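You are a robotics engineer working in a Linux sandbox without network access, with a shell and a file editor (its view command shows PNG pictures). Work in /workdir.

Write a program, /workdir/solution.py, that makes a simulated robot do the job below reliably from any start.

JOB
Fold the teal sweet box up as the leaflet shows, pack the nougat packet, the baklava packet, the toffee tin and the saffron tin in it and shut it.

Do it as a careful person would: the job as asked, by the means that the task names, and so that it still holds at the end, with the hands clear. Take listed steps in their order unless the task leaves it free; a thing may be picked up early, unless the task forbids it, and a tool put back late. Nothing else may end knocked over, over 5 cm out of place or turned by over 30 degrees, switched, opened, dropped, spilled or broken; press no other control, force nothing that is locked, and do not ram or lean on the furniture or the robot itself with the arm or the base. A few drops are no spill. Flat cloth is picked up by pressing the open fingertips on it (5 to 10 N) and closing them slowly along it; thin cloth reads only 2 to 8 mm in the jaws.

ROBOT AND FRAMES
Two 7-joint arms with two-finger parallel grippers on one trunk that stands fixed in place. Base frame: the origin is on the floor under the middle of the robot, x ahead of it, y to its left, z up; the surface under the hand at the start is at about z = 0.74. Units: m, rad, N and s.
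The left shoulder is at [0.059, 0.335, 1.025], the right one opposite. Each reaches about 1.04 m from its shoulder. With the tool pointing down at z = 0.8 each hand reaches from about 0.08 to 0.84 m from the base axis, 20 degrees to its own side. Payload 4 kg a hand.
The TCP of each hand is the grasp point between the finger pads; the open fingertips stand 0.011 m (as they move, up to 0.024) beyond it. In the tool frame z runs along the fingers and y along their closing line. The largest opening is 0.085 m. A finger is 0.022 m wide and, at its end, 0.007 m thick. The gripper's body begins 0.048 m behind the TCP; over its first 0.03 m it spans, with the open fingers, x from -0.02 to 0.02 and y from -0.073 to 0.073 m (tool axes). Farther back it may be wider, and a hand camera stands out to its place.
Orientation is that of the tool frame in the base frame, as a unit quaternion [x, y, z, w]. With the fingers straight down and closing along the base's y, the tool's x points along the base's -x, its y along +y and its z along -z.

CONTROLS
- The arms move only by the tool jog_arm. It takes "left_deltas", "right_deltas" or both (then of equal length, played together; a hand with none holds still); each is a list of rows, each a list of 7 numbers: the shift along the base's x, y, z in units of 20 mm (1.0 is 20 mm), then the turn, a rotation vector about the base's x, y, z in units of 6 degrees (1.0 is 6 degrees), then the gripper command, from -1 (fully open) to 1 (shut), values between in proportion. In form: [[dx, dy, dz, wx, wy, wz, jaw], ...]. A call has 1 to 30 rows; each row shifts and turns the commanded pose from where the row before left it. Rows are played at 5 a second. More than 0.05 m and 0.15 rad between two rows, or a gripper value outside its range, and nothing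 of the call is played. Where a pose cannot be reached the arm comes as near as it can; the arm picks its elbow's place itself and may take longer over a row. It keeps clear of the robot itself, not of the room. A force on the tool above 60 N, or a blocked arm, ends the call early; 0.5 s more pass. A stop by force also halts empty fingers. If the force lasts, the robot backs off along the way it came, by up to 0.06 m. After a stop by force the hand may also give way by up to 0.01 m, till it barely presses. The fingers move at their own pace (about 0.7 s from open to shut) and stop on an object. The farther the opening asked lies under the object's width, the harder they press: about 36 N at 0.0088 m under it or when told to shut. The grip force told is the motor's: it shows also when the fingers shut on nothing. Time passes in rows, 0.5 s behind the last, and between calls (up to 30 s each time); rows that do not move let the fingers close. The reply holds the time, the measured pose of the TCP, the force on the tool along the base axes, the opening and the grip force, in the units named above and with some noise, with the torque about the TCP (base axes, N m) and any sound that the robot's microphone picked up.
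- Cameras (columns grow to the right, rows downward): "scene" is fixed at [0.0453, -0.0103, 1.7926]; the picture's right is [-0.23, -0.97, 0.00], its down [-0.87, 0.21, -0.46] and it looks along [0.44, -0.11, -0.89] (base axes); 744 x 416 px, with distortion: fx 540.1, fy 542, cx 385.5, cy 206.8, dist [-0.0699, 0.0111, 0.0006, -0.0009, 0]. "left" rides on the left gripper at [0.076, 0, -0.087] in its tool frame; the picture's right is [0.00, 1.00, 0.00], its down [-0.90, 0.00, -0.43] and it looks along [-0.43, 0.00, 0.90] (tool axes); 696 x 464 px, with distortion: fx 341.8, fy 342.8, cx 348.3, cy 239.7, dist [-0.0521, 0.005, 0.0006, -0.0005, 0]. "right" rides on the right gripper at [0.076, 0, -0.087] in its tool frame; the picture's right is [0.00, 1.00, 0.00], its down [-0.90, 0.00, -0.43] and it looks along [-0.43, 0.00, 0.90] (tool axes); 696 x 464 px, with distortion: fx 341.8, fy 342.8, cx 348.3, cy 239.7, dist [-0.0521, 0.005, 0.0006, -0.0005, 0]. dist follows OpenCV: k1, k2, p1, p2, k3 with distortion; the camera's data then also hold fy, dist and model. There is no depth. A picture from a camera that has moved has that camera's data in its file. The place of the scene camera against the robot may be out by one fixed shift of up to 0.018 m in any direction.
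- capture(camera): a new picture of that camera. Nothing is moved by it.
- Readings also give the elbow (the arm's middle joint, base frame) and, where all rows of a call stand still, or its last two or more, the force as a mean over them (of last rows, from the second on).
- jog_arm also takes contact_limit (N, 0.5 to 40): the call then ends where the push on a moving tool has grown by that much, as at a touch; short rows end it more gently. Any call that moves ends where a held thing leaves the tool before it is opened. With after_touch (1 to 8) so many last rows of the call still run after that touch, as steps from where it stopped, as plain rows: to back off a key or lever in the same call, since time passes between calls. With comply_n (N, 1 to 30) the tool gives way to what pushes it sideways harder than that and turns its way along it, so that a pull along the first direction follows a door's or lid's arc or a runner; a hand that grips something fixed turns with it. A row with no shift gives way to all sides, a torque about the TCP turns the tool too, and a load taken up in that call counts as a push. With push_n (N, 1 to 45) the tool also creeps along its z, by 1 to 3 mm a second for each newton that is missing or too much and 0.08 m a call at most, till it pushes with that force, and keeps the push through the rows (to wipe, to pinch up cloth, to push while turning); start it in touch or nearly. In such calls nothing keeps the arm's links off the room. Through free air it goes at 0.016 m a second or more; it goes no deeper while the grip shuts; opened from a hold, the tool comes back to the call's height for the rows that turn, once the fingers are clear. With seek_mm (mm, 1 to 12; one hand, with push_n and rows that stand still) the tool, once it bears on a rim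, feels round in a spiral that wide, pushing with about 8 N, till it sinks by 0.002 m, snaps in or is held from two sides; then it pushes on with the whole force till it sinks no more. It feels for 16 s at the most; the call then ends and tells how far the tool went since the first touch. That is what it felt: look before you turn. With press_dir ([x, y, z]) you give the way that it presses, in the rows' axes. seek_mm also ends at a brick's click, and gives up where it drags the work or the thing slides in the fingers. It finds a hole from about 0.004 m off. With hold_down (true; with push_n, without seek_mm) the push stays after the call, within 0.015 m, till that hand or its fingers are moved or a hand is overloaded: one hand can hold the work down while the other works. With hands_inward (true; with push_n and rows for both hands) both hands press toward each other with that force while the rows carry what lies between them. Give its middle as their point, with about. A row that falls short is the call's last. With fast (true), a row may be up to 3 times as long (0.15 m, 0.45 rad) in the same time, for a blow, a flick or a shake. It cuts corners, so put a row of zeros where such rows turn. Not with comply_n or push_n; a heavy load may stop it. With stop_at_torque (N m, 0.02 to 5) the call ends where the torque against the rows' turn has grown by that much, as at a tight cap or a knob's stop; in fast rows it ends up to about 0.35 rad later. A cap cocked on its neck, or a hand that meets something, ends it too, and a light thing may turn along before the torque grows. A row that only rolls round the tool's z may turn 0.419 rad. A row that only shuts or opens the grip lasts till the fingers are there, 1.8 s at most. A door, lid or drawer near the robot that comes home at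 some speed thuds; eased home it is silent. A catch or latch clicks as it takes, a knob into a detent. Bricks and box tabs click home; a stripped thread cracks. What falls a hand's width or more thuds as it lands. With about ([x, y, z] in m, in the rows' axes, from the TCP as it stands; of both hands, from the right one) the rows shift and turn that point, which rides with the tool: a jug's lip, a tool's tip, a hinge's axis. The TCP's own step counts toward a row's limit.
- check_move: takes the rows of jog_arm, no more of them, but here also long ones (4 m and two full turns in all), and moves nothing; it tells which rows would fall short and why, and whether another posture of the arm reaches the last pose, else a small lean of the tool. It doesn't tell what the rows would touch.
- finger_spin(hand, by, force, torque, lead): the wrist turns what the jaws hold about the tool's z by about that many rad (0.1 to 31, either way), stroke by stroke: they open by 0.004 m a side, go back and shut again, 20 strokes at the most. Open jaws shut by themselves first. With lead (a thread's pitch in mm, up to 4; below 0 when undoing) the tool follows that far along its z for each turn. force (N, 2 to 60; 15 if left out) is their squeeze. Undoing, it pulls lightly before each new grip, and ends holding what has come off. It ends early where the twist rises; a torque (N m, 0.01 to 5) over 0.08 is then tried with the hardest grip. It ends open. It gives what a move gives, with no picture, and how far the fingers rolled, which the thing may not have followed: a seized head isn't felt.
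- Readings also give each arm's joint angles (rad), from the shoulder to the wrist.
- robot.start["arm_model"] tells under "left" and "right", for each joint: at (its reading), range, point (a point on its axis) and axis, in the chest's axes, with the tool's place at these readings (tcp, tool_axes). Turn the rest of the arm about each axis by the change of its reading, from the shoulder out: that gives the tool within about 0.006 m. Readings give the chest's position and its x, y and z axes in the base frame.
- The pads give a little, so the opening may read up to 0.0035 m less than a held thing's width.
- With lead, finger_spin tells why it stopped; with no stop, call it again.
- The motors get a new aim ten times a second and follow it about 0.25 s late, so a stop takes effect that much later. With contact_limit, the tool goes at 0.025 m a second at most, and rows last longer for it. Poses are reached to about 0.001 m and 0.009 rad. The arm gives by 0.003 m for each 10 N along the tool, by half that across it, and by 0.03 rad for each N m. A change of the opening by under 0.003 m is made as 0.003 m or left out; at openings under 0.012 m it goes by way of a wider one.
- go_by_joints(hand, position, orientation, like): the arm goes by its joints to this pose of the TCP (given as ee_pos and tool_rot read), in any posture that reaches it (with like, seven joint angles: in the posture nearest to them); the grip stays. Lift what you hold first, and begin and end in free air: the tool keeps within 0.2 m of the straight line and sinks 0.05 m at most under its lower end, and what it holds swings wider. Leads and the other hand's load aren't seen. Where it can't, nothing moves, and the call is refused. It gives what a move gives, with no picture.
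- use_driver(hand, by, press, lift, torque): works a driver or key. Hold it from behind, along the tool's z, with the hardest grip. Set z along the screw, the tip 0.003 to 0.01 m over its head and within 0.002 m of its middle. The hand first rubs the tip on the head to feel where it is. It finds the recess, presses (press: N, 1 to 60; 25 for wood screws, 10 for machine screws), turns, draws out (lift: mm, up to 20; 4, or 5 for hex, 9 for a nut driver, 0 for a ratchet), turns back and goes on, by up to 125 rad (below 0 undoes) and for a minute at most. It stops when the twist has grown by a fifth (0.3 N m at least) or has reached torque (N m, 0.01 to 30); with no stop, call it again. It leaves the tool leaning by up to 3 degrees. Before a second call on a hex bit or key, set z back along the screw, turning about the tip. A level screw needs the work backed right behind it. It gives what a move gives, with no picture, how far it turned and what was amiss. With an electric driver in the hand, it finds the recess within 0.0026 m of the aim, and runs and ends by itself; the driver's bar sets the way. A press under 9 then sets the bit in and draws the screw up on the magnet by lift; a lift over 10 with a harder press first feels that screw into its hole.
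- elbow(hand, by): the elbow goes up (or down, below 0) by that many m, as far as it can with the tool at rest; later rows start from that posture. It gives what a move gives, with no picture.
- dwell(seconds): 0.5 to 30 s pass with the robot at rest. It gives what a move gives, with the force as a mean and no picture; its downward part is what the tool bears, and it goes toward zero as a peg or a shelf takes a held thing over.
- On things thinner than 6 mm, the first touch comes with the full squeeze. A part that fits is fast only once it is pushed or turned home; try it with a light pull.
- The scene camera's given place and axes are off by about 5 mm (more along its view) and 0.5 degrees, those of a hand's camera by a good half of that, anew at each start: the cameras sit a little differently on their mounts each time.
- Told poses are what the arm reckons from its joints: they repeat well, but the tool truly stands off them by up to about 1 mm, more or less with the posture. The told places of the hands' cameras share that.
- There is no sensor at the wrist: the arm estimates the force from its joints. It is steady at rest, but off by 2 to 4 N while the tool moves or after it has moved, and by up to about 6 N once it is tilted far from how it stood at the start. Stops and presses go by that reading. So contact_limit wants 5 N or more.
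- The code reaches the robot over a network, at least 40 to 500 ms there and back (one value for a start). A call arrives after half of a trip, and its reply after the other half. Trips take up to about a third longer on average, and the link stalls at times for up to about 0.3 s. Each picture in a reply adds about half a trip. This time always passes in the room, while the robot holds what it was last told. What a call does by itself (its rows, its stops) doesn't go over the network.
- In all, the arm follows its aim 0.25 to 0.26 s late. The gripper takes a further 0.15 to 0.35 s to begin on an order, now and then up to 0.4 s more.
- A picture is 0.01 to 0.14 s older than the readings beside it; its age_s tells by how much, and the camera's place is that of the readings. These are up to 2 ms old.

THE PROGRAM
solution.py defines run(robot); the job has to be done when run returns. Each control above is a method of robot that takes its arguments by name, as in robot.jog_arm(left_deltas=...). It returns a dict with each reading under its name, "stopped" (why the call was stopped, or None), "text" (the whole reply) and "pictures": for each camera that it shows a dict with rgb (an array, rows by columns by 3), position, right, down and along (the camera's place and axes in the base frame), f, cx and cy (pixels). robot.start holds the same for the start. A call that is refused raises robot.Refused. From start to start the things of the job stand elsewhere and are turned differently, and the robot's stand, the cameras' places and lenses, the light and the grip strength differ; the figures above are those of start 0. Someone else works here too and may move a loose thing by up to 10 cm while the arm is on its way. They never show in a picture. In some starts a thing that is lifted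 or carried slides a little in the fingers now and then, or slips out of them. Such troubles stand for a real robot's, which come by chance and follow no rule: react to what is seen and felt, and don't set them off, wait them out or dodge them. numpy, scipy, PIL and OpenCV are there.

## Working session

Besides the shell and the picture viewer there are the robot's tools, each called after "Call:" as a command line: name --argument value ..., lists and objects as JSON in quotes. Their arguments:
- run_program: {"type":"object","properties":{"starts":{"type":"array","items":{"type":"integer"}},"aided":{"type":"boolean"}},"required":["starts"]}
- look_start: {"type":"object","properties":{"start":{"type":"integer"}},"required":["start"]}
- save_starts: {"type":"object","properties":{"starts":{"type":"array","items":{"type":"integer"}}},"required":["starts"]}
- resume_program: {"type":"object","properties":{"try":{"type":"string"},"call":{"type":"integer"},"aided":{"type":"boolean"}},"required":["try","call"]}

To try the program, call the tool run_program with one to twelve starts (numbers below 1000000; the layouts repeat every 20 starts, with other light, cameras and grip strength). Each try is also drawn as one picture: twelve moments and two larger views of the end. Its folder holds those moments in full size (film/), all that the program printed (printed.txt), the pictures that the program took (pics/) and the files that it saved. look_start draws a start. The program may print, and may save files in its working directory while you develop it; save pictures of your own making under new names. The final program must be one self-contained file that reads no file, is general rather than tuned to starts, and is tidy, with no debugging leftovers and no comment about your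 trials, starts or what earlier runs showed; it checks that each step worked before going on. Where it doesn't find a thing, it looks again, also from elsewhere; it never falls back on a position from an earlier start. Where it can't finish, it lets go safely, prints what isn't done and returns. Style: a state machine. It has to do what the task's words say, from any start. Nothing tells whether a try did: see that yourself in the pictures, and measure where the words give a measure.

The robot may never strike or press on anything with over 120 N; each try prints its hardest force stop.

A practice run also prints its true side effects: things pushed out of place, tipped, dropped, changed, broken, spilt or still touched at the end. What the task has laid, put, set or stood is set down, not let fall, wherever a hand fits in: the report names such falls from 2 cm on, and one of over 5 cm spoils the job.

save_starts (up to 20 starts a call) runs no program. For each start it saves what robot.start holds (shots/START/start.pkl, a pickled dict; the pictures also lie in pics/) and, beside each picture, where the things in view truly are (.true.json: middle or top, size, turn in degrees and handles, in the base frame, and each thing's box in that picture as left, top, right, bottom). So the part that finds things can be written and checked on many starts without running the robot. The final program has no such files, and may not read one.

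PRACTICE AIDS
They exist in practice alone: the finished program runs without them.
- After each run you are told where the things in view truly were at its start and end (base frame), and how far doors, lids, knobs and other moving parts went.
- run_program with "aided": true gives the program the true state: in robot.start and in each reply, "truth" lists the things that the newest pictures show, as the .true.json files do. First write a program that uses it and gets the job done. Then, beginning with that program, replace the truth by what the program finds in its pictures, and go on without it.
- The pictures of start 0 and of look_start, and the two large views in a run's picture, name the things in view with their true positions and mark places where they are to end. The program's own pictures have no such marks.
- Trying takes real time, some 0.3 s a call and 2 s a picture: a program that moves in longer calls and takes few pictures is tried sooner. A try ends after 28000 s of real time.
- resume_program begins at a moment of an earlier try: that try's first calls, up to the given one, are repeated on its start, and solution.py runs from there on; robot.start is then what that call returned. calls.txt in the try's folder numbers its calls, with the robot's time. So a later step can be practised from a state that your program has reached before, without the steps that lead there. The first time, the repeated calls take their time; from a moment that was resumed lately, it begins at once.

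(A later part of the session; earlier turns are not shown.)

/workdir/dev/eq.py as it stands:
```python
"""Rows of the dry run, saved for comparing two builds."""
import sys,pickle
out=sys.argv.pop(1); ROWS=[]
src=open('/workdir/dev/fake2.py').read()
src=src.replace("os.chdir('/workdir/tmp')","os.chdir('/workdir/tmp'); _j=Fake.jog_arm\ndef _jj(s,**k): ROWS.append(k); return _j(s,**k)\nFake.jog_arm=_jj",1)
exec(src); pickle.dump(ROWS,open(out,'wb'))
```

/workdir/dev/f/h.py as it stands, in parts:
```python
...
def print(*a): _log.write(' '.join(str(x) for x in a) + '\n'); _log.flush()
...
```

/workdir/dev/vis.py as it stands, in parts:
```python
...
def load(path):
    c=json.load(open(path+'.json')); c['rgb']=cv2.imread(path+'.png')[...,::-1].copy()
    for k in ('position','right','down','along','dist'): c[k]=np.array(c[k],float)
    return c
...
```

```bash
cd /workdir/dev; SOL=/workdir/dev/old/f057/solution.py python3 eq.py /workdir/tmp/a.pkl 0 3 7 11 15 19 | grep -v '^$'; python3 eq.py /workdir/tmp/b.pkl 0 3 7 11 15 19 | grep -v '^$'; python3 - <<'E'
import pickle,numpy as np
a,b=(pickle.load(open(f'/workdir/tmp/{x}.pkl','rb')) for x in 'ab')
print(len(a),len(b)); print(max(np.abs(np.array(x[k],float)-np.array(y[k],float)).max() for x,y in zip(a,b) for k in x))
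E
sed -n 160,520p f/e_job.py
```

```text
The box is folded, packed and shut.
0 ok 381.5 152 (291, 'r', 'land2', -180) (690, 'l', 'approach', 180)
The box is folded, packed and shut.
3 ok 377.5 152 (268, 'r', 'low', -18) (630, 'l', 'approach', 180)
The box is folded, packed and shut.
7 ok 381.0 152 (413, 'l', 'approach', 180) (729, 'l', 'run', 180)
The box is folded, packed and shut.
11 ok 381.5 152 (329, 'l', 'approach', 180) (722, 'l', 'approach', 180)
The box is folded, packed and shut.
15 ok 378.0 152 (313, 'l', 'approach', 180) (687, 'l', 'approach', 180)
The box is folded, packed and shut.
19 ok 380.0 152 (333, 'l', 'approach', 180) (722, 'l', 'approach', 180)
The box is folded, packed and shut.
0 ok 381.5 152 (291, 'r', 'land2', -180) (690, 'l', 'approach', 180)
The box is folded, packed and shut.
3 ok 377.5 152 (268, 'r', 'low', -18) (630, 'l', 'approach', 180)
The box is folded, packed and shut.
7 ok 381.0 152 (413, 'l', 'approach', 180) (729, 'l', 'run', 180)
The box is folded, packed and shut.
11 ok 381.5 152 (329, 'l', 'approach', 180) (722, 'l', 'approach', 180)
The box is folded, packed and shut.
15 ok 378.0 152 (313, 'l', 'approach', 180) (687, 'l', 'approach', 180)
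The box is folded, packed and shut.
19 ok 380.0 152 (333, 'l', 'approach', 180) (722, 'l', 'approach', 180)
912 912
0.0
    # Folding a panel that lies flat

    def stroke(self, edge, hold, steps):
        """Plays (pose, push) steps, with the holding hand bearing against the push."""
        self.arms.move(**{edge.hand: [pose for pose, _ in steps],
                          hold.hand: [hold.against(-0.55 * push * edge.out[:2]) for _, push in steps]})

    def land(self, edge, hold, gap):
        """Presses the box down and feels for the mat just outside the edge."""
        arms, outside = self.arms, edge.length + 6
        doubt = min(2 * np.sqrt(self.box.covariance[2, 2]), 5)
        arms.move(**{edge.hand: [edge.at(outside, 9 + doubt, gap), edge.at(outside, -4 - doubt, gap), STILL],
                     hold.hand: [hold.above(0), hold.against()]}, step=12)
        floor = arms.pose(edge.hand)[2] - edge.crease[2]
        if doubt and abs(floor) < 2 + 2 * doubt:
            self.box.take_height(self.box.state[2] + floor + 0.7)
            self.look()
            self.box.end_calibration()
            floor = arms.pose(edge.hand)[2] - edge.crease[2]
        if floor > 2:
            raise Setback("the finger didn't reach the mat")
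        edge.crease[2] += floor

    def break_crease(self, edge, hold, push):
        """Lifts the edge by friction: the two fingertips take turns, so that one gets a grip low on it."""
        self.land(edge, hold, 24)
        steps = [(0, 0, 6, -4, 0), (0, push / 2, 6, -4, 0), (0, push, 5, -4, 0), (0, push, 0, -4, 3)]
        steps += [(0, push, 0, -4, 6)] * 2 + [(0, push, 0, 4, 6)] * 2
        steps += [(a, push * min(1, 1.45 - a / 40), 0, 4, 6) for a in (3, 6, 9, 12, 15, 18, 21, 25, 30, 35)]
        self.stroke(edge, hold, [(edge.rocked(edge.arc(a, force, down), twist, roll), force * cosd(a))
                                 for a, force, down, twist, roll in steps])
        if self.arms.give(edge.hand) @ edge.out < 2.5:
            raise Setback("the finger slipped off the edge")

    def fold_panel(self, name, edge, hold, push, over, rest, via=()):
        """Folds a panel up and on along the (distance, w) points of over, and sees that it rests at about rest."""
        length, scale = edge.length, edge.length / 47
        if self.box[name] > rest - 13:
            return
        self.approach(**{edge.hand: [*via, edge.at(length + 6, 30, 24)], hold.hand: [hold.above(20)]})
        self.folding = {name: rest}
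        if self.box[name] < 25:
            self.break_crease(edge, hold, push)
        else:
            self.land(edge, hold, 24)
        back = [edge.at(length + 5, 31 * scale, 24), edge.at(length + 9, 12), STILL, STILL, STILL, STILL,
                edge.at(length + 5, 2), edge.at(length - 3, 2)]
        up = [edge.at(38 * scale, 3)]
        up += [edge.at(d * scale, w * scale) for d, w in ((35, 9), (30, 16), (20, 23), (3, 27))]
        self.arms.move(**{edge.hand: back + up + [edge.at(*point) for point in over],
                          hold.hand: [hold.against()] * len(back) + [hold.against(-4 * edge.out[:2])]})
        self.check_fold(rest - 13)

    def fold_side(self, name, s, via=()):
        edge = Edge(self.arms, L, (s * 96.5, 18), (s, 0), 47, 180)
        over = [(-13, 26), (-24, 25), (-24, 25), (-3, 45), (16, 85)]
        self.fold_panel(name, edge, Hold(self.arms, R, -40 * s, -12), 20 - 2 * s, over, 60, via)

    def fold_wing(self, name, s, via):
        edge = Edge(self.arms, R, (s * 92, -258), (s, 0), 40, -180)
        over = [(-11, 22), (-22, 18), (-28, 10), (-31, 0), (-31, 0), (-20, 22), (-3, 38), (10, 80)]
        self.fold_panel(name, edge, Hold(self.arms, L, -50 * s, -228), 19.5 - 1.5 * s, over, 90, via)

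    # The states

    def survey(self):
        arms, box, again = self.arms, self.box, self.setbacks["survey"]
        views = self.views() if again else [self.view(camera, self.robot.start) for camera in CAMERAS]
        box.search(views, 330, (0,))
        box.follow(views, {})
        arms.frame = self.home = box.frame
        for hand in HANDS:
            arms.untwist(hand)
        arms.move(left=[arms.reachable(L, at(0, 130 + 40 * again, 250, 180, (0, 0), 0)), STILL],
                  right=[arms.reachable(R, at(0, -260 - 40 * again, 250, -180, (0, 0), 0)), STILL], swing=16, fast=True)
        for view in self.look():
            balance = box.grey_balance(view)
            if balance is not None:
                self.balances[view.name] = balance
        self.travel(left=[at(-100, 170, 170, 180, (0, 0), 0)], right=[Hold(arms, R, 40, -12).above(110) + shift(v=-60)])
        arms.raise_elbows(*HANDS)
        self.look()
        return "near_side"

    def near_side(self):
        self.fold_side("near side", -1)
        return "far_side"

    def far_side(self):
        self.fold_side("far side", 1, [at(-100, 70, 85, 180, (0, 0), 0), at(0, 90, 95, 180, (0, 0), 0)])
        return "front_ears"

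    def front_ears(self):
        arms = self.arms

        def finger(s, angle):
            off = np.interp(angle, (140, 172), (12, 7))
            u = 100 - 42 * sind(angle) + off * cosd(angle) + 14 * max(0, 1 - angle / 30)
            v = 88 + 42 * cosd(angle) + off * sind(angle)
            lean = (s * 12 * cosd(angle), 16 + 4 * sind(angle))
            return arms.reachable(L, at(s * u, v, 9 + 8 * sind(angle), 180 + 0.45 * s * angle, lean, 0))
        hold = Hold(arms, R, -40, -12)
        for s, name in ((1, "far front ear"), (-1, "near front ear")):
            if self.box[name] > 55:
                continue
            start = arms.reachable(L, finger(s, 0) + shift(u=8 * s))
            self.approach(left=[start + shift(w=45)], right=[hold.above(8)])
            self.folding = {name: 88}
            arms.move(left=[start, *[finger(s, a) for a in (0, 20, 45, 70, 95, 120, 145, 160, 172)], STILL],
                      right=[hold.against()], step=30)
            arms.go(L, *[finger(s, a) for a in (140, 110, 80)], at(v=120, w=85, spin=180 + 20 * s))
            self.check_fold(55)
        return "inner_wall"

    def front_lane(self, views):
        return self.clear_lane(views, (195, 235), (-10, 10, -30, 30, -48, 48))

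    def leaning(self, u, lean_u, *points):
        """Poses of the left finger, back toward the front wall, from (v, w, lean_v) points."""
        return [self.arms.reachable(L, at(u, v, w, 180, (lean_u, lean), 0)) for v, w, lean in points]

    def inner_wall(self):
        arms = self.arms
        if self.box["wall top"] + self.box["inner wall"] > 45:
            return "front_wall"
        self.travel(left=[arms.reachable(L, at(0, 200, 130, 180, (0, 0), 0))])
        u = self.front_lane(self.look())
        edge, hold = Edge(arms, L, (u, 143), (0, 1), 50, 180, 6, 5), Hold(arms, R, u, 8)
        self.approach(left=[edge.at(56, 30)], right=[hold.above(20)])
        self.folding = {"inner wall": 32, "wall top": 32}
        self.land(edge, hold, 0)
        steps = [(0, 0, 5), (0, 6, 5), (0, 12, 3)] + [(a, 12, 0) for a in (4, 8, 12, 16, 20, 27, 32, 40, 46)]
        steps += [(53, 9, 0), (60, 7, 0)]
        self.stroke(edge, hold, [(edge.arc(*step), step[1] * cosd(step[0])) for step in steps])
        if arms.give(L) @ edge.out < 2.5:
            raise Setback("the finger slipped off the edge")
        arms.move(left=[edge.at(16, 43), *self.leaning(u, 0, (185, 44, 5), (206, 24, 18), (206, 7, 30))],
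                  right=[hold.against()])
        arms.go(L, *self.leaning(u, 0, (196, 6, 30), (192, 9, 30), (187, 15, 30), (179, 22, 30), (164, 28, 30),
                                 (146, 31, 30), (133, 29, 30), (124, 24, 30)), step=20)
        arms.go(L, *self.leaning(u, 0, (146, 33, 30), (172, 40, 30), (184, 56, 28), (178, 80, 27)))
        self.check_fold(35)
        return "front_wall"

    def front_wall(self):
        arms = self.arms
        u = np.clip(arms.pose(R)[0], -30, 30)
        hold = Hold(arms, R, u, 8)

        def grip(wall, slope, along=20, gap=0):
            """The jaws on the inner wall, with the front wall at that angle."""
            v, w = (91.5, CARD / 2) + 48.2 * heading(90 - wall) + along * heading(90 - slope)
            return arms.reachable(L, jaws(u, v, w, 180, (0, 90 - slope), gap))
        wall = max(self.box["front wall"], 0)
        slope = 63 + wall * 0.7
        self.travel(left=[grip(wall, slope, 76, 44)], right=[hold.above(8)])
        arms.move(left=[grip(wall, slope, 22, 44)], right=[hold.against()])
        arms.go(L, grip(wall, slope, 20, 8), grip(wall, slope), STILL, STILL, jaw=14)
        self.check_pinch(L, "the inner wall")
        self.folding = {"front wall": 33}
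        arc = (12, 68), (24, 75), (36, 82), (50, 88), (62, 92), (74, 95)
        arms.go(L, *[grip(*angles) for angles in arc if angles[0] > wall], STILL)
        self.check_pinch(L, "the inner wall")
        arms.go(L, grip(52, 92), grip(32, 88), grip(32, 88, gap=26), STILL, STILL, grip(32, 88, 70, 26))
        self.check_fold(10)
        return "roll_over"

    def check_pinch(self, hand, what):
        if not 1.5 < self.arms.gap(hand) < 6:
            raise Setback(f"the fingers don't hold {what}")

    def side_grip(self, s, v):
        """The right hand's pose on a side wall that stands upright."""
        return self.arms.leant_aside(R, at(s * 96.5, v, 18, -270, (0, -20), 0), 40)

    def roll_over(self):
        """The left finger rolls the front wall over the ears, while the right hand stands each side upright in turn."""
        arms = self.arms

        def around(s, pose):
            return standing(s * 119, pose[1], CARD + 1, pose[3], pose[4:6], 57)

        def pinch(s, pose, press):
            arms.go(R, around(s, pose) + shift(v=-24, w=78), around(s, pose), around(s, pose) + shift(u=-11 * s, w=13))
            arms.go(R, pose + shift(u=2 * s, gap=9), pose, STILL, STILL, arms.loaded(R, pose, press * UP), jaw=12)
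            self.check_pinch(R, "the side wall")

        def release(pose):
            arms.go(R, pose, pose + shift(gap=22), STILL, STILL, pose + shift(0, -15, 65, 22))

        def press(*depths):
            # The finger gives way outward: a front wall dragged past the upright swings the ears in.
            for depth in depths:
                drag = max(arms.give(L) @ (0, 1, 0.3) - 1, 0)
                arms.go(L, arms.aim(L) + shift(0, drag - depth / 5, -depth))
        near, far = self.side_grip(-1, -20), self.side_grip(1, -55)
        self.travel(left=self.leaning(35, 4, (180, 75, 25)), right=[around(-1, near) + shift(v=-24, w=78)])
        arms.raise_elbows(*HANDS)
        self.look()
        arms.go(L, *self.leaning(35, 4, (168, 34, 33), (166, 32, 33)))
        pinch(-1, near, 10)
        arms.go(L, *self.leaning(35, 4, (146, 30, 35), (135, 38, 35), (121, 47, 35), (105, 55, 34), (88, 62, 31)),
                step=18)
        arms.go(L, *self.leaning(35, 4, (70, 64, 25), (58, 62, 20), (53, 59, 18)), step=14)
        press(0)
        release(near)
        pinch(1, far, 0)
        press(5, 5)
        release(far)
        press(5, 4)
        for _ in range(8):
            if arms.give(L)[2] > 6:
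                press(0)
        self.folding = {name: self.box[name] for name in LOCKED}
        self.look(dict(LOCKED, **{"wall top": 65, "inner wall": 40}))
        return "lock"

    def lock(self):
        """The left jaws bite the doubled wall together, and the right finger presses its tabs into their slots."""
        arms, clicks = self.arms, self.arms.clicks
        lean_u = arms.reachable(L, at(55, 75, 15, 180, (12, 0)))[4]

        def bite(inner, outer, w, lean=0):
            return jaws(55, (inner + outer) / 2, w + 11 * abs(sind(lean_u)), 180, (lean_u, lean), outer - inner)

        def finger(v, w, lean=(-10, -20)):
            return arms.reachable(R, at(-54, v, w, -270, lean, 0))
        hold, top = Hold(arms, R, -38, 5, force=20), finger(88, 59, (-20, -18))
        try:
            arms.move(left=[at(lean=(max(lean_u, 4), 22))],
                      right=[at(0, -70, 100, gap=0), finger(10, 85), finger(46, 62), finger(47, 38)])
            arms.go(L, at(35, 50, 52), at(50, 72, 80, 180, (lean_u, 8)), bite(44, 99, 75), STILL, STILL,
                    bite(44, 99, 54), bite(44, 98, 40))
            arms.move(left=[bite(44, 97, 36), bite(47, 95, 28), bite(52, 94, 22)],
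                      right=[finger(48, 30), finger(50, 22), finger(54, 15)])
            arms.move(left=[STILL, bite(56, 94, 17, -2), bite(61, 94, 13, -5), bite(66, 94, 9, -7)],
                      right=[finger(35, 16), hold.above(8), hold.above(0), hold.against()])
            for _ in range(4):
                arms.go(L, bite(86, 86, 10, -7), STILL, STILL)
                arms.go(L, bite(86, 86, 11, 4), bite(86, 86, 12, 15), STILL, swing=6)
                arms.go(L, bite(88, 88, 11), STILL)
                if arms.gap(L) < 11:
                    break
            arms.go(R, hold.above(0), hold.above(60), top + shift(w=14), top)
            for force in (30, 42, 42):
                arms.move(left=[STILL, at(gap=13), STILL, STILL, STILL],
                          right=[arms.loaded(R, top - shift(w=5), force * UP)])
                arms.go(L, at(gap=0), STILL, STILL, STILL)
                if arms.clicks > clicks:
                    break
            arms.go(L, at(gap=26), STILL, STILL)
            arms.move(left=[STILL, at(w=85)], right=[top, top + shift(w=30)])
        except Setback as setback:
            if arms.clicks == clicks:
                raise Setback(str(setback), "roll_over")
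            self.back_off()
        if arms.clicks == clicks:
            raise Setback("the tabs didn't click", "roll_over")
        self.box.firm, self.folding = LOCKED, {}
        return "back_ears"

    def tray_hold(self):
        """The left hand holds the tray down by its floor or, once that is full, by the front wall."""
        if self.unpacked:
            return Hold(self.arms, L, 0, 42, 22)
        return Hold(self.arms, L, 0, 88, 10, force=18, height=WALL + CARD)

    def back_ears(self):
        arms = self.arms

        def finger(s, angle, off=15, w=24):
            u, v = 96.5 - 40 * sind(angle) + off * cosd(angle), -88 - 40 * cosd(angle) - off * sind(angle)
            return arms.reachable(R, at(s * u, v, w, -180, (0, -10), 0))
        hold = self.tray_hold()
        if arms.aim(R)[3] < -200:
            arms.go(R, at(w=100), at(-110, -60, 110, lean=(0, 0), gap=0), at(-130, -140, 110))
            arms.go(R, at(spin=-180), swing=23)
        for s, name in ((-1, "near back ear"), (1, "far back ear")):
            if self.box[name] > 62:
                continue
            self.approach(left=[hold.above(20)], right=[finger(s, 0, 24, 75)])
            self.folding = {name: 90}
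            arms.move(left=[hold.above(0), hold.against()], right=[STILL, finger(s, 0, 24)])
            arms.go(R, *[finger(s, a) for a in (0, 30, 60, 90, 120)], finger(s, 150, 13), finger(s, 172, 8), STILL,
                    step=24)
            arms.go(R, finger(s, 140), finger(s, 100), finger(s, 75, 18), finger(s, 75, 18, 75))
            self.check_fold(62)
        return "near_wing"

    def near_wing(self):
        self.fold_wing("near wing", -1, [at(60, -260, 100, -180, (0, 0), 0), at(-150, -300, 100, -180, (0, 0), 0)])
        return "far_wing"

    def far_wing(self):
        self.fold_wing("far wing", 1, [at(-120, -350, 85, -180, (0, 0), 0), at(60, -350, 90, -180, (0, 0), 0)])
        return "flap"

    def flap(self):
        """The flap is folded only square: it must spring back, to bear on the front wall and hold the lid shut."""
        arms = self.arms
        self.travel(right=[arms.reachable(R, at(60, -340, 130, -200, (0, 0), 0))])
        u = self.clear_lane(self.look(), (-385, -352), (0, 20, -20, 38, -38))
        edge = Edge(arms, R, (u, -312.7), (0, -1), 39.3, -270)
        over = [(-5, 25), (-5, 25), (15, 28), (28, 40), (20, 75)]
        self.fold_panel("flap", edge, Hold(arms, L, u, -205, 20), 20, over, 45)
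        return "lift_lid"

    def lid_slope(self):
        """How far the lid's end is raised, as seen from the back wall's crease."""
        return self.box["back wall"] + self.box["lid"] * LID_LENGTH / (WALL + LID_LENGTH)

    def lift_lid(self):
        """Lifts the lid by its near wing, far enough for the back wall's crease to keep it off the mat."""
        arms = self.arms

        def wing(angle, pull=0, gap=0, height=16):
            v, w = BACK_CREASE + (165 + pull) * heading(angle - 90) + height * heading(angle)
            return arms.reachable(R, jaws(-91.5, v, w, -270, (0, 0.8 * angle - 20), gap))
        hold, start = self.tray_hold(), max(self.lid_slope(), 0)
        self.travel(left=[hold.above(60)], right=[wing(start, gap=30, height=75)])
        arms.raise_elbows(L)
        self.approach(left=[hold.above(20)])
        arms.move(left=[hold.above(0), hold.against()], jaw=20,
                  right=[STILL, wing(start, gap=30), wing(start, gap=8), wing(start), STILL, STILL])
        self.check_pinch(R, "the wing")
        self.folding = {"back wall": 15, "lid": 0}
        arc = ((4, 1), (10, 3), (18, 4), (26, 4), (34, 3), (45, 2), (56, 1))
        arms.go(R, *[wing(angle, pull) for angle, pull in arc if angle > start], step=36)
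        arms.go(R, wing(44), wing(32), wing(20), wing(20, gap=24), STILL, STILL, wing(20, gap=24, height=62))
        self.check_fold(8)
        return "back_wall" if self.unpacked else "tuck"

    def behind_lid(self, angle, along, lean):
        """The right finger on the outside of the lid: to 90 the back wall turns with it, then the lid alone."""
        crease, along = (BACK_CREASE, along + WALL) if angle <= 90 else (LID_CREASE, along)
        touch = crease + along * heading(angle - 90) - CARD / 2 * heading(angle)
        return self.arms.reachable(R, at(0, *(touch - 11 * heading(90 - lean)), -270, (0, -lean), 0))

    def under_lid(self, angle):
        """The right finger as a wedge under the lid's end."""
        end = BACK_CREASE + (WALL + LID_LENGTH + 1.5) * heading(angle - 90)
        tip = end - 25 * heading(-30) - 11 * heading(60)
        return self.arms.reachable(R, at(0, *tip, -270, (0, -30), 0))

    def wedge_way(self):
        """The right finger's way in under the lid's end as it stands, and up with it."""
        angle = max(self.lid_slope() - 3, 10)
        return [self.under_lid(angle) + shift(v=-30)] + [self.under_lid(a) for a in (14, 23, 34, 46, 60) if a > angle]

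    def back_wall(self):
        arms, hold = self.arms, self.tray_hold()
        start, *rise = self.wedge_way() + [self.behind_lid(75, 148, 28), self.behind_lid(90, 148, 22)]
        self.travel(left=[hold.above(8)], right=[start + shift(0, -30, 60)])
        self.folding = {"back wall": 30.5, "lid": 0}
        arms.move(left=[hold.against()], right=[start, *rise, self.behind_lid(98, 148, 22), STILL])
        arms.go(R, *rise[::-1][:4], self.under_lid(34), self.under_lid(34) + shift(0, -50, 40))
        self.check_fold(24, "lift_lid")
        return "pack"

    # Packing
```

```bash
cd /workdir/dev; cat f/c_box.py
```

```text
# ---------------------------------------------------------------- seeing the box

def mirrored(half):
    return half + [(-u, v) for u, v in reversed(half)]


def blank():
    """The panels of the flat blank: name -> (parent, point on the crease, way out, outline)."""
    panels = {
        "base": (None, (0, 0), (0, 1), mirrored([(96.5, -91.8), (96.5, 91.5)])),
        "front wall": ("base", (0, 91.5), (0, 1), mirrored([(97, 91.5), (97, 139.7)])),
        "wall top": ("front wall", (0, 139.7), (0, 1), mirrored([(94, 139.7), (94, 146.3)])),
        "inner wall": ("wall top", (0, 146.3), (0, 1), mirrored(
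            [(93, 146.3), (91, 193.5), (69, 193.5), (67, 197), (37, 197), (35, 193.5)])),
        "back wall": ("base", (0, -91.8), (0, -1), mirrored([(96.5, -139.7), (96.5, -91.8)])),
        "lid": ("back wall", (0, -139.7), (0, -1), mirrored([(92, -312.7), (92, -139.7)])),
        "flap": ("lid", (0, -312.7), (0, -1), mirrored([(75.5, -352), (87, -312.7)])),
    }
    for end, s in (("near", -1), ("far", 1)):
        def side(*outline):
            return [(s * u, v) for u, v in outline[::s]]
        panels[end + " side"] = ("base", (s * 96.5, 0), (s, 0), side(
            (96.5, -88), (143.8, -88), (143.8, 88), (96.5, 88)))
        panels[end + " front ear"] = (end + " side", (0, 88), (0, 1), side(
            (99, 88), (142, 88), (142, 129), (132, 149), (99, 149)))
        panels[end + " back ear"] = (end + " side", (0, -88), (0, -1), side(
            (99.7, -142.7), (132, -142.7), (142, -123), (142, -88), (99.7, -88)))
        panels[end + " wing"] = ("lid", (s * 92, 0), (s, 0), side(
            (92, -305.6), (132, -290), (132, -189), (124, -173), (116, -161), (107, -151), (99, -146.3), (92, -145)))
    return panels


PANELS = blank()
NAMES = list(PANELS)
ANGLE = {name: 3 + i for i, name in enumerate(NAMES) if i}
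MOUNT = {name: slice(18 + 6 * i, 24 + 6 * i) for i, name in enumerate(("scene", L, R))}


def lineage(name):
    return [name] + lineage(PANELS[name][0]) if PANELS[name][0] else []


MOVED_BY = np.array([[joint in lineage(name) for joint in ANGLE] for name in NAMES])


class View:
    """A picture with its camera, and what is teal, not teal or hidden by the robot in it."""

    def __init__(self, name, picture, limbs):
        self.name, self.rgb = name, np.asarray(picture["rgb"], np.float32)
        self.told = np.array(picture["position"]) * 1000, np.array([picture[k] for k in ("right", "down", "along")])
        self.focal = np.array([picture["f"], picture.get("fy", picture["f"])])
        self.centre = np.array([picture["cx"], picture["cy"]])
        self.dist = picture.get("dist", [0] * 5)
        self.mount(np.zeros(6))
        self.balance = np.ones(3, np.float32)
        red, green, blue = cv2.split(cv2.GaussianBlur(self.rgb, (0, 0), 0.8))
        bright = cv2.max(red, cv2.max(green, blue))
        self.chroma = (green + blue) / 2 - red
        self.tealness = (cv2.min(green, blue) - red) / (bright + 15)
        self.hidden = np.zeros(red.shape, np.uint8)
        pixels, depths = self.project(limbs[:, :3])
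        for pixel, depth, radius in zip(pixels, depths, limbs[:, 3]):
            if depth > radius + 5 and np.abs(pixel).max() < 1500:
                cv2.circle(self.hidden, (int(pixel[0]), int(pixel[1])), int(self.focal[0] * radius / depth), 1, -1)
        unknown = (self.hidden > 0) | (bright < 40)
        self.vote = np.where(unknown, 0, np.where(self.tealness > 0.2, 1, -1)).astype(np.float32)

    def mount(self, error):
        place, axes = self.told
        self.place, self.axes = place + error[:3] @ axes, turn(error[3:]).T @ axes

    def project(self, points):
        """Pixels and depths of points of the base frame."""
        seen = (points - self.place) @ self.axes.T
        depth = seen[..., 2]
        x, y = np.moveaxis(seen[..., :2] / np.maximum(depth, 15)[..., None], -1, 0)
        k1, k2, p1, p2, k3 = self.dist
        r2 = np.minimum(x * x + y * y, 2.5)
        gain = 1 + r2 * (k1 + r2 * (k2 + r2 * k3))
        bent = [x * gain + 2 * p1 * x * y + p2 * (r2 + 2 * x * x), y * gain + p1 * (r2 + 2 * y * y) + 2 * p2 * x * y]
        return np.stack(bent, -1) * self.focal + self.centre, depth

    @staticmethod
    def sample(image, pixels, outside=0):
        return cv2.remap(image, pixels.astype(np.float32), None, cv2.INTER_LINEAR, borderValue=(outside,) * 3)

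    def plan(self, image, middle, half, step):
        """The image as seen from above, on the level rectangle of those half widths about middle."""
        x, y = np.meshgrid(*(np.arange(-h, h + step / 2, step) for h in half * np.ones(2)), indexing="ij")
        pixels, depth = self.project(np.stack([x, y, 0 * x], -1) + middle)
        return self.sample(image, np.where(depth[..., None] > 30, pixels, -9))


class Shape:
    """The box at one state: where its panels and creases are in the base frame."""

    def __init__(self, state):
        frame = Frame(*state[:4])
        self.placing, self.creases = {None: (frame.axes, frame.origin)}, []
        for name, (parent, crease, out, _) in PANELS.items():
            axes, origin = self.placing[parent]
            if parent:
                crease, axis = np.array([*crease, CARD / 2]), np.array([out[1], -out[0], 0])
                self.creases.append((axes @ crease + origin, axes @ axis))
                fold = turn(axis * state[ANGLE[name]])
                axes, origin = axes @ fold, axes @ (crease - fold @ crease) + origin
            self.placing[name] = axes, origin

    def faces(self, view):
        """The rim points of the face that each panel turns to the camera, with their ways out and panels."""
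        points, outward = [], []
        for name in NAMES:
            axes, origin = self.placing[name]
            inside = (view.place - origin) @ axes[:, 2] > CARD / 2
            points.append(RIMS[name][0] @ axes[:, :2].T + origin + inside * CARD * axes[:, 2])
            outward.append(RIMS[name][1] @ axes[:, :2].T)
        return np.vstack(points), np.vstack(outward)

    def silhouette(self, view, points=None):
        pixels, depth = view.project(self.faces(view)[0] if points is None else points)
        image = np.zeros(view.vote.shape, np.uint8)
        fixed = np.round(np.clip(pixels, -3000, 3000) * 8).astype(np.int32)
        for part in RIM_PARTS:
            cv2.fillPoly(image, [fixed[part]], 1, shift=3)
        return image


def rim(outline, step=7):
    """Points along an anticlockwise outline, and the way out at each (none at the corners)."""
    points, outward = [], []
    for a, b in zip(np.array(outline, float), np.roll(outline, -1, 0)):
        length = np.linalg.norm(b - a)
        count = int(length // step)
        points += [a] + [a + (b - a) * (i + 0.5) / count for i in range(count)]
        outward += [(0, 0)] + [((b - a)[1] / length, (a - b)[0] / length)] * count
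    return np.array(points), np.array(outward)


RIMS = {name: rim(panel[3]) for name, panel in PANELS.items()}
RIM_PANEL = np.concatenate([np.full(len(RIMS[name][0]), i) for i, name in enumerate(NAMES)])
RIM_PARTS = [np.flatnonzero(RIM_PANEL == i) for i in range(len(NAMES))]


class Box:
    """A running estimate of the box's place, its crease angles and the cameras' mounting errors."""

    def __init__(self):
        self.state = np.concatenate([[550, 0, 742, 0], np.zeros(32)])
        spread = [0, 0, 6, 0] + [0] * 14 + [7, 7, 10, 0.6, 0.6, 0.6] + [3, 3, 4, 0.35, 0.35, 0.35] * 2
        self.covariance = np.diag(np.square(spread, dtype=float))
        self.firm = {}   # angles of the creases that are locked

    @property
    def frame(self):
        return Frame(*self.state[:4])

    def __getitem__(self, name):
        return self.state[ANGLE[name]]

    def __setitem__(self, name, angle):
        self.state[ANGLE[name]] = angle

    def loosen(self, index, spread):
        self.covariance[index, :] = self.covariance[:, index] = 0
        self.covariance[index, index] = spread ** 2

    def agreement(self, views, state):
        """The area (mm2) of teal inside the box's silhouettes, less that of anything else."""
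        shape, total = Shape(state), 0
        for view in views:
            scale = np.linalg.norm(view.place - state[:3]) / view.focal[0]
            total += cv2.sumElems(view.vote * shape.silhouette(view))[0] * scale ** 2
        return total

    def edges(self, view, state, reach):
        """How far the teal's edge lies off the model's along its silhouette, and how that changes with the state."""
        view.mount(state[MOUNT[view.name]])
        shape = Shape(state)
        points, outward = shape.faces(view)
        silhouette = shape.silhouette(view, points)
        pixels, depth = view.project(points)
        slopes = np.stack([view.project(points + e)[0] - pixels for e in np.eye(3)], -1)
        normal = np.cross(outward, [shape.placing[name][0][:, 2] for name in np.array(NAMES)[RIM_PANEL]])
        along = np.einsum("nij,nj->ni", slopes, normal)
        across = along[:, ::-1] * (1, -1) / np.maximum(np.linalg.norm(along, axis=1), 1e-9)[:, None]
        across *= np.sign(np.einsum("nij,nj,ni->n", slopes, outward, across))[:, None]
        scale = view.focal[0] / np.maximum(depth, 40)
        beyond = (pixels + across * np.maximum(2.5 * scale, 2)[:, None])[None]
        free = (view.sample(silhouette, beyond)[0] == 0) & (view.sample(view.hidden, beyond, 1)[0] == 0)
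        keep = np.flatnonzero(free & across.any(1) & (depth > 40))
        if not len(keep):
            return np.zeros(0), np.zeros((0, len(state))), np.zeros(0), 0
        points, pixels, across, scale = points[keep], pixels[keep], across[keep], scale[keep]
        pitch = np.maximum(reach * scale / 12, 0.6)
        steps = np.arange(-16, 17)
        line = pixels[:, None] + steps[:, None] * (across * pitch[:, None])[:, None]
        chroma, tealness = view.sample(view.chroma, line), view.sample(view.tealness, line)
        fall = chroma[:, 2:-4] - chroma[:, 4:-2]
        fits = (tealness[:, :-8] > 0.22) & (tealness[:, 8:] < 0.18)
        best = np.argmax(fall[:, 1:-1] * fits * np.exp(-(steps[4:-4] / 12) ** 2), 1)
        rows = np.arange(len(keep))
        before, peak, after = (fall[rows, best + i] for i in range(3))
        found = fits[rows, best] & (peak > 3) & (peak >= before) & (peak >= after)
        offset = (best - 12 + 0.5 * (after - before) / np.maximum(2 * peak - before - after, 1e-6)) * pitch
        slope = np.einsum("nij,ni->nj", slopes[keep], across)

        def swing(centre, axis):
            return np.radians(np.cross(points - centre, slope) @ axis)
        change = np.zeros((len(keep), len(state)))
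        change[:, :3], change[:, 3] = slope, swing(state[:3], UP)
        change[:, 4:18] = np.transpose([swing(*crease) for crease in shape.creases]) * MOVED_BY[RIM_PANEL[keep]]
        change[:, MOUNT[view.name]] = -np.hstack([slope @ view.axes.T, swing(view.place, view.axes.T)])
        noise = np.hypot(0.35, 0.5 * scale)
        return (offset / noise)[found], (change / noise[:, None])[found], (offset / scale)[found], len(keep)

    def fit(self, views, reaches=(14, 9, 6, 4, 3)):
        """Updates the estimate by the edges in the views; tells how many edge points agree, and of how many."""
        prior, state = self.state, self.state.copy()
        for reach in reaches:
            offset, change, miss, count = zip(*(self.edges(view, state, reach) for view in views))
            offset, change, miss = map(np.concatenate, (offset, change, miss))
            weight = 0.15 / (1 + (2.5 * miss / reach) ** 2) ** 2
            information = change.T @ (change * weight[:, None])
            posterior = np.linalg.solve(np.eye(len(state)) + self.covariance @ information, self.covariance)
            state = prior + posterior @ (change.T @ (weight * offset) + information @ (state - prior))
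        self.state, self.covariance = state, posterior
        for view in views:
            view.mount(state[MOUNT[view.name]])
        return int(np.sum(np.abs(miss) < 2)), sum(count)

    def follow(self, views, expected):
        """Brings the estimate up to date after a step that should have left these crease angles."""
        for name, angle in self.firm.items():
            self[name] = angle
        before = self.state.copy()
        for name, angle in expected.items():
            self[name] = angle
        for index, spread in ((0, 12), (1, 12), (3, 3)):
            self.loosen(index, spread)
        for name, index in ANGLE.items():
            spread = 10 if name in expected else 4 if abs(self[name]) > 3 else 0.7
            self.loosen(index, 0.7 if name in self.firm else spread)
        goal, covariance, tries = self.state, self.covariance, []
        for half, yaws in ((0, ()), (132, range(-36, 37, 4))):
            self.state, self.covariance = goal.copy(), covariance
            if half:
                self.search(views, half, yaws)
            if expected:
                undone = (before - goal) * (np.arange(len(goal)) >= 4)
                share = max((0, 0.25, 0.5, 0.75, 1, -0.2),
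                            key=lambda f: self.agreement(views, self.state + f * undone) - 250 * abs(f))
                self.state = self.state + share * undone
            if self["back wall"] > 5:
                self.search_lid(views)
            good, count = self.fit(views)
            tries.append((good, count, self.state, self.covariance))
            if good > max(40, 0.62 * count):
                break
        good, count, self.state, self.covariance = max(tries, key=lambda result: result[0])
        if good < max(25, 0.35 * count):
            self.state, self.covariance = before, covariance
            return False
        return True

    def search_lid(self, views):
        """The raised lid swings freely: tries its angles all over, and keeps a pair that matches clearly better."""
        indices = [ANGLE["back wall"], ANGLE["lid"]]

        def posed(angles):
            state = self.state.copy()
            state[indices] = angles
            return state
        pairs = [(15, 0), (30, 0), (30, 15), (42, 20), (42, 40), (53, 57),
                 (65, 35), (70, 70), (88, 45), (88, 72), (89, 92)]
        best = max(pairs, key=lambda pair: self.agreement(views, posed(pair)))
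        best = max((np.add(best, (a, b)) for a in (-7, 0, 7) for b in (-8, 0, 8)),
                   key=lambda pair: self.agreement(views, posed(pair)))
        if self.agreement(views, posed(best)) > self.agreement(views, self.state) + 600:
            self.state, self.covariance = posed(best), self.covariance.copy()
            for index in indices:
                self.loosen(index, 10)

    def take_height(self, z, spread=0.4):
        """Corrects the estimate by a touch of the mat."""
        gain = self.covariance[:, 2] / (self.covariance[2, 2] + spread ** 2)
        self.state = self.state + gain * (z - self.state[2])
        self.covariance = self.covariance - np.outer(gain, self.covariance[2])

    def end_calibration(self):
        for index in (2, *range(18, 36)):
            self.loosen(index, 0)

    def rims(self):
        """Points along the edges of all panels, in the box frame."""
        shape = Shape(np.concatenate([np.zeros(4), self.state[4:]]))
        return np.vstack([RIMS[name][0] @ shape.placing[name][0][:, :2].T + shape.placing[name][1] for name in NAMES])

    def height_along(self, way):
        """The height of the box's highest edge near that way of the box frame."""
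        points = self.rims()
        track = np.vstack([np.linspace(a[:2], b[:2], 12) for a, b in zip(way, way[1:])])
        near = np.linalg.norm(points[:, None, :2] - track, axis=2).min(1) < 75
        return points[near, 2].max(initial=0)

    def grey_balance(self, view):
        """The gains that make the mat round the box grey, or None where too little of it shows."""
        inside = Shape(self.state).silhouette(view)
        ring = cv2.dilate(inside, np.ones((19, 19), np.uint8)) > cv2.dilate(inside, np.ones((9, 9), np.uint8))
        colours = view.rgb[ring & (view.vote < 0)]
        if len(colours) < 800:
            return None
        grey = np.median(colours, 0)
        return grey.mean() / grey

    def search(self, views, half, yaws):
        """Moves the estimate to where the box's shape matches the teal best, within half of where it is."""
        step, best = 6, (-np.inf, None)
        middle = self.state[:3] + 10 * UP
        votes = [view.plan(view.vote, middle, 372 + half // step * step, step) for view in views]
        for yaw in yaws:
            state = self.state + np.eye(36)[3] * yaw
            shape = Shape(state)
            outlines = [view.plan(shape.silhouette(view).astype(np.float32), middle, 372, step) for view in views]
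            match = sum(cv2.matchTemplate(vote, outline, cv2.TM_CCORR) for vote, outline in zip(votes, outlines))
            state[:2] += (np.array(np.unravel_index(match.argmax(), match.shape)) - half // step) * step
            best = max(best, (match.max(), state), key=lambda pair: pair[0])
        self.state = best[1]


def limbs(readings, own=None):
    """Balls (x, y, z, radius) that cover the robot's arms and hands."""
    balls = []
    for hand in HANDS:
        axes = Rotation.from_quat(readings[hand + "_tool_rot"]).as_matrix()
        tcp, elbow = (np.array(readings[hand + key]) * 1000 for key in ("_ee_pos", "_elbow"))
        half = readings[hand + "_finger_gap"] * 500

        def tool(x, y, z, radius):
            return [*(tcp + axes @ (x, y, z)), radius]
        chains = [[tool(0, s * (half + 3), 16, 14), tool(0, s * (half + 12), -22, 20), tool(0, s * 56, -55, 24)]
                  for s in (-1, 1)]
        chains.append([tool(0, 0, -52, 34), tool(0, 0, -85, 50)])
        if hand != own:
            chains.append([tool(0, 0, -110, 55), tool(0, 0, TIP - WRIST, 72), [*elbow, 78], [*SHOULDER[hand], 75]])
            chains.append([tool(80, 0, -100, 36), tool(70, 0, -165, 48)])
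        for chain in chains:
            balls += [np.linspace(a, b, 10) for a, b in zip(chain, chain[1:])]
    return np.vstack(balls)
```

```bash
cd /workdir/dev; mkdir -p old/f062; cp f/{a_base,b_arms,c_box,d_sweets,e_job}.py old/f062/; cp /workdir/solution.py old/f062/; grep -n "Spy\|truth\|open(" /workdir/solution.py
```

```text
1609:    def reopen(self):
```

Call:
run_program --starts '[132,133,134,135,136,137,138,139,140,141,142,143]'

```text
start 132: the program ran to its end; ended at 545 s after 363 calls; force stops 0; side effects: none; picture: runs/062_start132/film.png
truly, at the start (base frame, m): teal sweet box middle [0.604, -0.018, 0.745], turned 179.0 degrees; nougat packet middle [0.676, 0.24, 0.754], turned -173.0 degrees; teal sweet box inside top [0.604, -0.02, 0.747], turned 179.0 degrees; baklava packet middle [0.442, -0.459, 0.754], turned 76.0 degrees; toffee tin middle [0.686, 0.327, 0.752], turned 65.0 degrees; saffron tin middle [0.727, -0.403, 0.753], turned -64.0 degrees; teal sweet box right front ear middle [0.485, 0.101, 0.745], turned to -0.0 degrees (shut 90.0, open 0.0); teal sweet box inner wall middle [0.606, 0.152, 0.745], turned to 0.0 degrees (shut 90.0, open 0.0); teal sweet box wall top middle [0.606, 0.125, 0.745], turned to -0.0 degrees (shut 90.0, open 0.0); teal sweet box front wall middle [0.605, 0.097, 0.745], turned to -0.0 degrees (shut 90.0, open 0.0); teal sweet box right lid wing middle [0.489, -0.246, 0.745], turned to 0.0 degrees (shut 90.0, open 0.0); teal sweet box right side middle [0.483, -0.016, 0.745], turned to 0.0 degrees (shut 90.0, open 0.0); teal sweet box lid middle [0.6, -0.245, 0.745], turned to 0.0 degrees (shut 90.0, open 0.0); teal sweet box right back ear middle [0.481, -0.132, 0.745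], turned to 0.0 degrees (shut 90.0, open 0.0); teal sweet box lid flap middle [0.599, -0.351, 0.745], turned to 0.0 degrees (shut 90.0, open 0.0); teal sweet box left front ear middle [0.726, 0.097, 0.745], turned to -0.0 degrees (shut 90.0, open 0.0)
truly, at the end (base frame, m): teal sweet box middle [0.606, -0.018, 0.745], turned 179.0 degrees; teal sweet box inside top [0.606, -0.02, 0.747], turned 179.0 degrees; teal sweet box wall top middle [0.608, 0.071, 0.793], turned to 91.3 degrees (shut 90.0, open 0.0); teal sweet box front wall middle [0.608, 0.074, 0.77], turned to 89.4 degrees (shut 90.0, open 0.0); teal sweet box inner wall middle [0.608, 0.067, 0.77], turned to 87.9 degrees (shut 90.0, open 0.0); teal sweet box lid flap middle [0.608, 0.062, 0.77], turned to 85.8 degrees (shut 90.0, open 0.0); teal sweet box back wall middle [0.605, -0.111, 0.77], turned to 87.4 degrees (shut 90.0, open 0.0); teal sweet box left back ear middle [0.675, -0.108, 0.77], turned to 89.4 degrees (shut 90.0, open 0.0); teal sweet box lid middle [0.606, -0.025, 0.792], turned to 93.8 degrees (shut 90.0, open 0.0); teal sweet box left side middle [0.703, -0.02, 0.77], turned to 89.4 degrees (shut 90.0, open 0.0); teal sweet box left lid wing middle [0.699, -0.024, 0.773], turned to 87.8 degrees (shut 90.0, open 0.0); grey work mat middle [0.602, -0.078, 0.742], turned -91.0 degrees; teal sweet box right lid wing middle [0.514, -0.021, 0.773], turned to 87.8 degrees (shut 90.0, open 0.0); teal sweet box right side middle [0.51, -0.016, 0.77], turned to 89.4 degrees (shut 90.0, open 0.0); box leaflet middle [0.923, -0.082, 0.873], turned -94.0 degrees
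truly, parts that move: teal sweet box right front ear turns from 90 (shut) to 0 (open) degrees: -0 at the start, -0 to 170.3 on the way, 89.6 at the end; teal sweet box inner wall turns from 90 (shut) to 0 (open) degrees: 0 at the start, 0 to 109.2 on the way, 87.9 at the end; teal sweet box wall top turns from 90 (shut) to 0 (open) degrees: -0 at the start, -0 to 97.3 on the way, 91.3 at the end; teal sweet box front wall turns from 90 (shut) to 0 (open) degrees: -0 at the start, -0 to 90.6 on the way, 89.4 at the end; teal sweet box right lid wing turns from 90 (shut) to 0 (open) degrees: 0 at the start, 0 to 90.4 on the way, 87.8 at the end; teal sweet box right side turns from 90 (shut) to 0 (open) degrees: 0 at the start, 0 to 90.3 on the way, 89.4 at the end; teal sweet box lid turns from 90 (shut) to 0 (open) degrees: 0 at the start, -3.3 to 93.8 on the way, 93.8 at the end; teal sweet box right back ear turns from 90 (shut) to 0 (open) degrees: 0 at the start, 0 to 172 on the way, 89.4 at the end
Setback in packing the sweets: stopped in row 11 (right hand): the held thing left the tool; the commanded pose is now the measured one
Setback in closing the lid and tucking its flap in: the lid sprang open
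Setback in closing the lid and tucking its flap in: the lid has sunk back on the mat
The box is folded, packed and shut.

start 133: the program ran to its end; ended at 470 s after 297 calls; force stops 0; side effects: none; picture: runs/062_start133/film.png
truly, at the start (base frame, m): teal sweet box middle [0.633, 0.126, 0.745], turned -180.0 degrees; nougat packet middle [0.52, 0.397, 0.754], turned 27.0 degrees; teal sweet box inside top [0.633, 0.124, 0.747], turned -180.0 degrees; baklava packet middle [0.497, -0.254, 0.754], turned 56.0 degrees; toffee tin middle [0.681, 0.43, 0.753], turned 101.0 degrees; saffron tin middle [0.61, -0.3, 0.753], turned 15.0 degrees; teal sweet box right front ear middle [0.512, 0.243, 0.745], turned to -0.0 degrees (shut 90.0, open 0.0); teal sweet box right lid wing middle [0.524, -0.104, 0.745], turned to 0.0 degrees (shut 90.0, open 0.0); teal sweet box right back ear middle [0.513, 0.01, 0.745], turned to 0.0 degrees (shut 90.0, open 0.0); teal sweet box right side middle [0.512, 0.125, 0.745], turned to 0.0 degrees (shut 90.0, open 0.0); teal sweet box inner wall middle [0.632, 0.296, 0.745], turned to 0.0 degrees (shut 90.0, open 0.0); teal sweet box wall top middle [0.632, 0.269, 0.745], turned to -0.0 degrees (shut 90.0, open 0.0); teal sweet box front wall middle [0.632, 0.242, 0.745], turned to -0.0 degrees (shut 90.0, open 0.0); teal sweet box lid middle [0.635, -0.1, 0.745], turned to 0.0 degrees (shut 90.0, open 0.0); teal sweet box lid flap middle [0.636, -0.206, 0.745], turned to 0.0 degrees (shut 90.0, open 0.0); teal sweet box back wall middle [0.634, 0.01, 0.745], turned to -0.0 degrees (shut 90.0, open 0.0)
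truly, at the end (base frame, m): teal sweet box middle [0.632, 0.126, 0.745], turned -180.0 degrees; teal sweet box inside top [0.632, 0.124, 0.747], turned -180.0 degrees; teal sweet box wall top middle [0.631, 0.214, 0.793], turned to 92.2 degrees (shut 90.0, open 0.0); teal sweet box front wall middle [0.631, 0.218, 0.77], turned to 89.4 degrees (shut 90.0, open 0.0); teal sweet box inner wall middle [0.631, 0.211, 0.77], turned to 86.9 degrees (shut 90.0, open 0.0); teal sweet box lid flap middle [0.631, 0.206, 0.77], turned to 86.0 degrees (shut 90.0, open 0.0); teal sweet box back wall middle [0.632, 0.033, 0.77], turned to 87.4 degrees (shut 90.0, open 0.0); teal sweet box left back ear middle [0.702, 0.038, 0.77], turned to 89.4 degrees (shut 90.0, open 0.0); teal sweet box lid middle [0.632, 0.119, 0.792], turned to 93.7 degrees (shut 90.0, open 0.0); teal sweet box left side middle [0.729, 0.126, 0.77], turned to 89.4 degrees (shut 90.0, open 0.0); teal sweet box left lid wing middle [0.725, 0.122, 0.773], turned to 87.8 degrees (shut 90.0, open 0.0); grey work mat middle [0.633, 0.066, 0.742], turned -90.0 degrees; teal sweet box right lid wing middle [0.539, 0.121, 0.773], turned to 87.8 degrees (shut 90.0, open 0.0); teal sweet box right side middle [0.535, 0.126, 0.77], turned to 89.4 degrees (shut 90.0, open 0.0); box leaflet middle [0.955, 0.057, 0.873], turned -86.0 degrees
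truly, parts that move: teal sweet box right front ear turns from 90 (shut) to 0 (open) degrees: -0 at the start, -0 to 172 on the way, 89.6 at the end; teal sweet box right lid wing turns from 90 (shut) to 0 (open) degrees: 0 at the start, 0 to 90 on the way, 87.8 at the end; teal sweet box right back ear turns from 90 (shut) to 0 (open) degrees: 0 at the start, 0 to 172 on the way, 89.4 at the end; teal sweet box right side turns from 90 (shut) to 0 (open) degrees: 0 at the start, 0 to 90.2 on the way, 89.4 at the end; teal sweet box inner wall turns from 90 (shut) to 0 (open) degrees: 0 at the start, -0.9 to 110.6 on the way, 86.9 at the end; teal sweet box wall top turns from 90 (shut) to 0 (open) degrees: -0 at the start, -0 to 115.3 on the way, 92.2 at the end; teal sweet box front wall turns from 90 (shut) to 0 (open) degrees: -0 at the start, -0 to 90.6 on the way, 89.4 at the end; teal sweet box lid turns from 90 (shut) to 0 (open) degrees: 0 at the start, -1.1 to 93.7 on the way, 93.7 at the end
The box is folded, packed and shut.

start 134: the program ran to its end; ended at 495 s after 296 calls; force stops 0; side effects: none; picture: runs/062_start134/film.png
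truly, at the start (base frame, m): teal sweet box middle [0.601, 0.048, 0.745], turned -178.0 degrees; nougat packet middle [0.472, 0.392, 0.753], turned -20.0 degrees; teal sweet box inside top [0.601, 0.046, 0.747], turned -178.0 degrees; baklava packet middle [0.64, -0.394, 0.754], turned 100.0 degrees; toffee tin middle [0.493, 0.28, 0.753], turned 1.0 degrees; saffron tin middle [0.724, -0.375, 0.753], turned -86.0 degrees; teal sweet box right lid wing middle [0.499, -0.186, 0.745], turned to 0.0 degrees (shut 90.0, open 0.0); teal sweet box lid flap middle [0.613, -0.285, 0.745], turned to 0.0 degrees (shut 90.0, open 0.0); teal sweet box right front ear middle [0.476, 0.16, 0.745], turned to -0.0 degrees (shut 90.0, open 0.0); teal sweet box lid middle [0.609, -0.179, 0.745], turned to 0.0 degrees (shut 90.0, open 0.0); teal sweet box right side middle [0.48, 0.043, 0.745], turned to 0.0 degrees (shut 90.0, open 0.0); teal sweet box right back ear middle [0.485, -0.072, 0.745], turned to 0.0 degrees (shut 90.0, open 0.0); teal sweet box front wall middle [0.597, 0.163, 0.745], turned to -0.0 degrees (shut 90.0, open 0.0); teal sweet box back wall middle [0.605, -0.068, 0.745], turned to -0.0 degrees (shut 90.0, open 0.0); teal sweet box wall top middle [0.596, 0.191, 0.745], turned to -0.0 degrees (shut 90.0, open 0.0); teal sweet box inner wall middle [0.595, 0.217, 0.745], turned to 0.0 degrees (shut 90.0, open 0.0)
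truly, at the end (base frame, m): teal sweet box middle [0.602, 0.044, 0.745], turned -179.0 degrees; teal sweet box inside top [0.602, 0.042, 0.747], turned -179.0 degrees; teal sweet box wall top middle [0.601, 0.133, 0.794], turned to 89.8 degrees (shut 90.0, open 0.0); teal sweet box front wall middle [0.6, 0.136, 0.77], turned to 89.4 degrees (shut 90.0, open 0.0); teal sweet box inner wall middle [0.601, 0.129, 0.77], turned to 89.3 degrees (shut 90.0, open 0.0); teal sweet box lid flap middle [0.601, 0.124, 0.77], turned to 85.9 degrees (shut 90.0, open 0.0); teal sweet box back wall middle [0.604, -0.049, 0.77], turned to 87.4 degrees (shut 90.0, open 0.0); teal sweet box left back ear middle [0.674, -0.043, 0.77], turned to 89.5 degrees (shut 90.0, open 0.0); teal sweet box lid middle [0.603, 0.037, 0.792], turned to 93.7 degrees (shut 90.0, open 0.0); teal sweet box left side middle [0.699, 0.046, 0.77], turned to 89.4 degrees (shut 90.0, open 0.0); teal sweet box left lid wing middle [0.695, 0.042, 0.773], turned to 87.8 degrees (shut 90.0, open 0.0); grey work mat middle [0.603, -0.012, 0.742], turned -88.0 degrees; teal sweet box right lid wing middle [0.51, 0.038, 0.773], turned to 87.8 degrees (shut 90.0, open 0.0); teal sweet box right side middle [0.506, 0.042, 0.77], turned to 89.4 degrees (shut 90.0, open 0.0); box leaflet middle [0.905, -0.058, 0.873], turned -91.0 degrees
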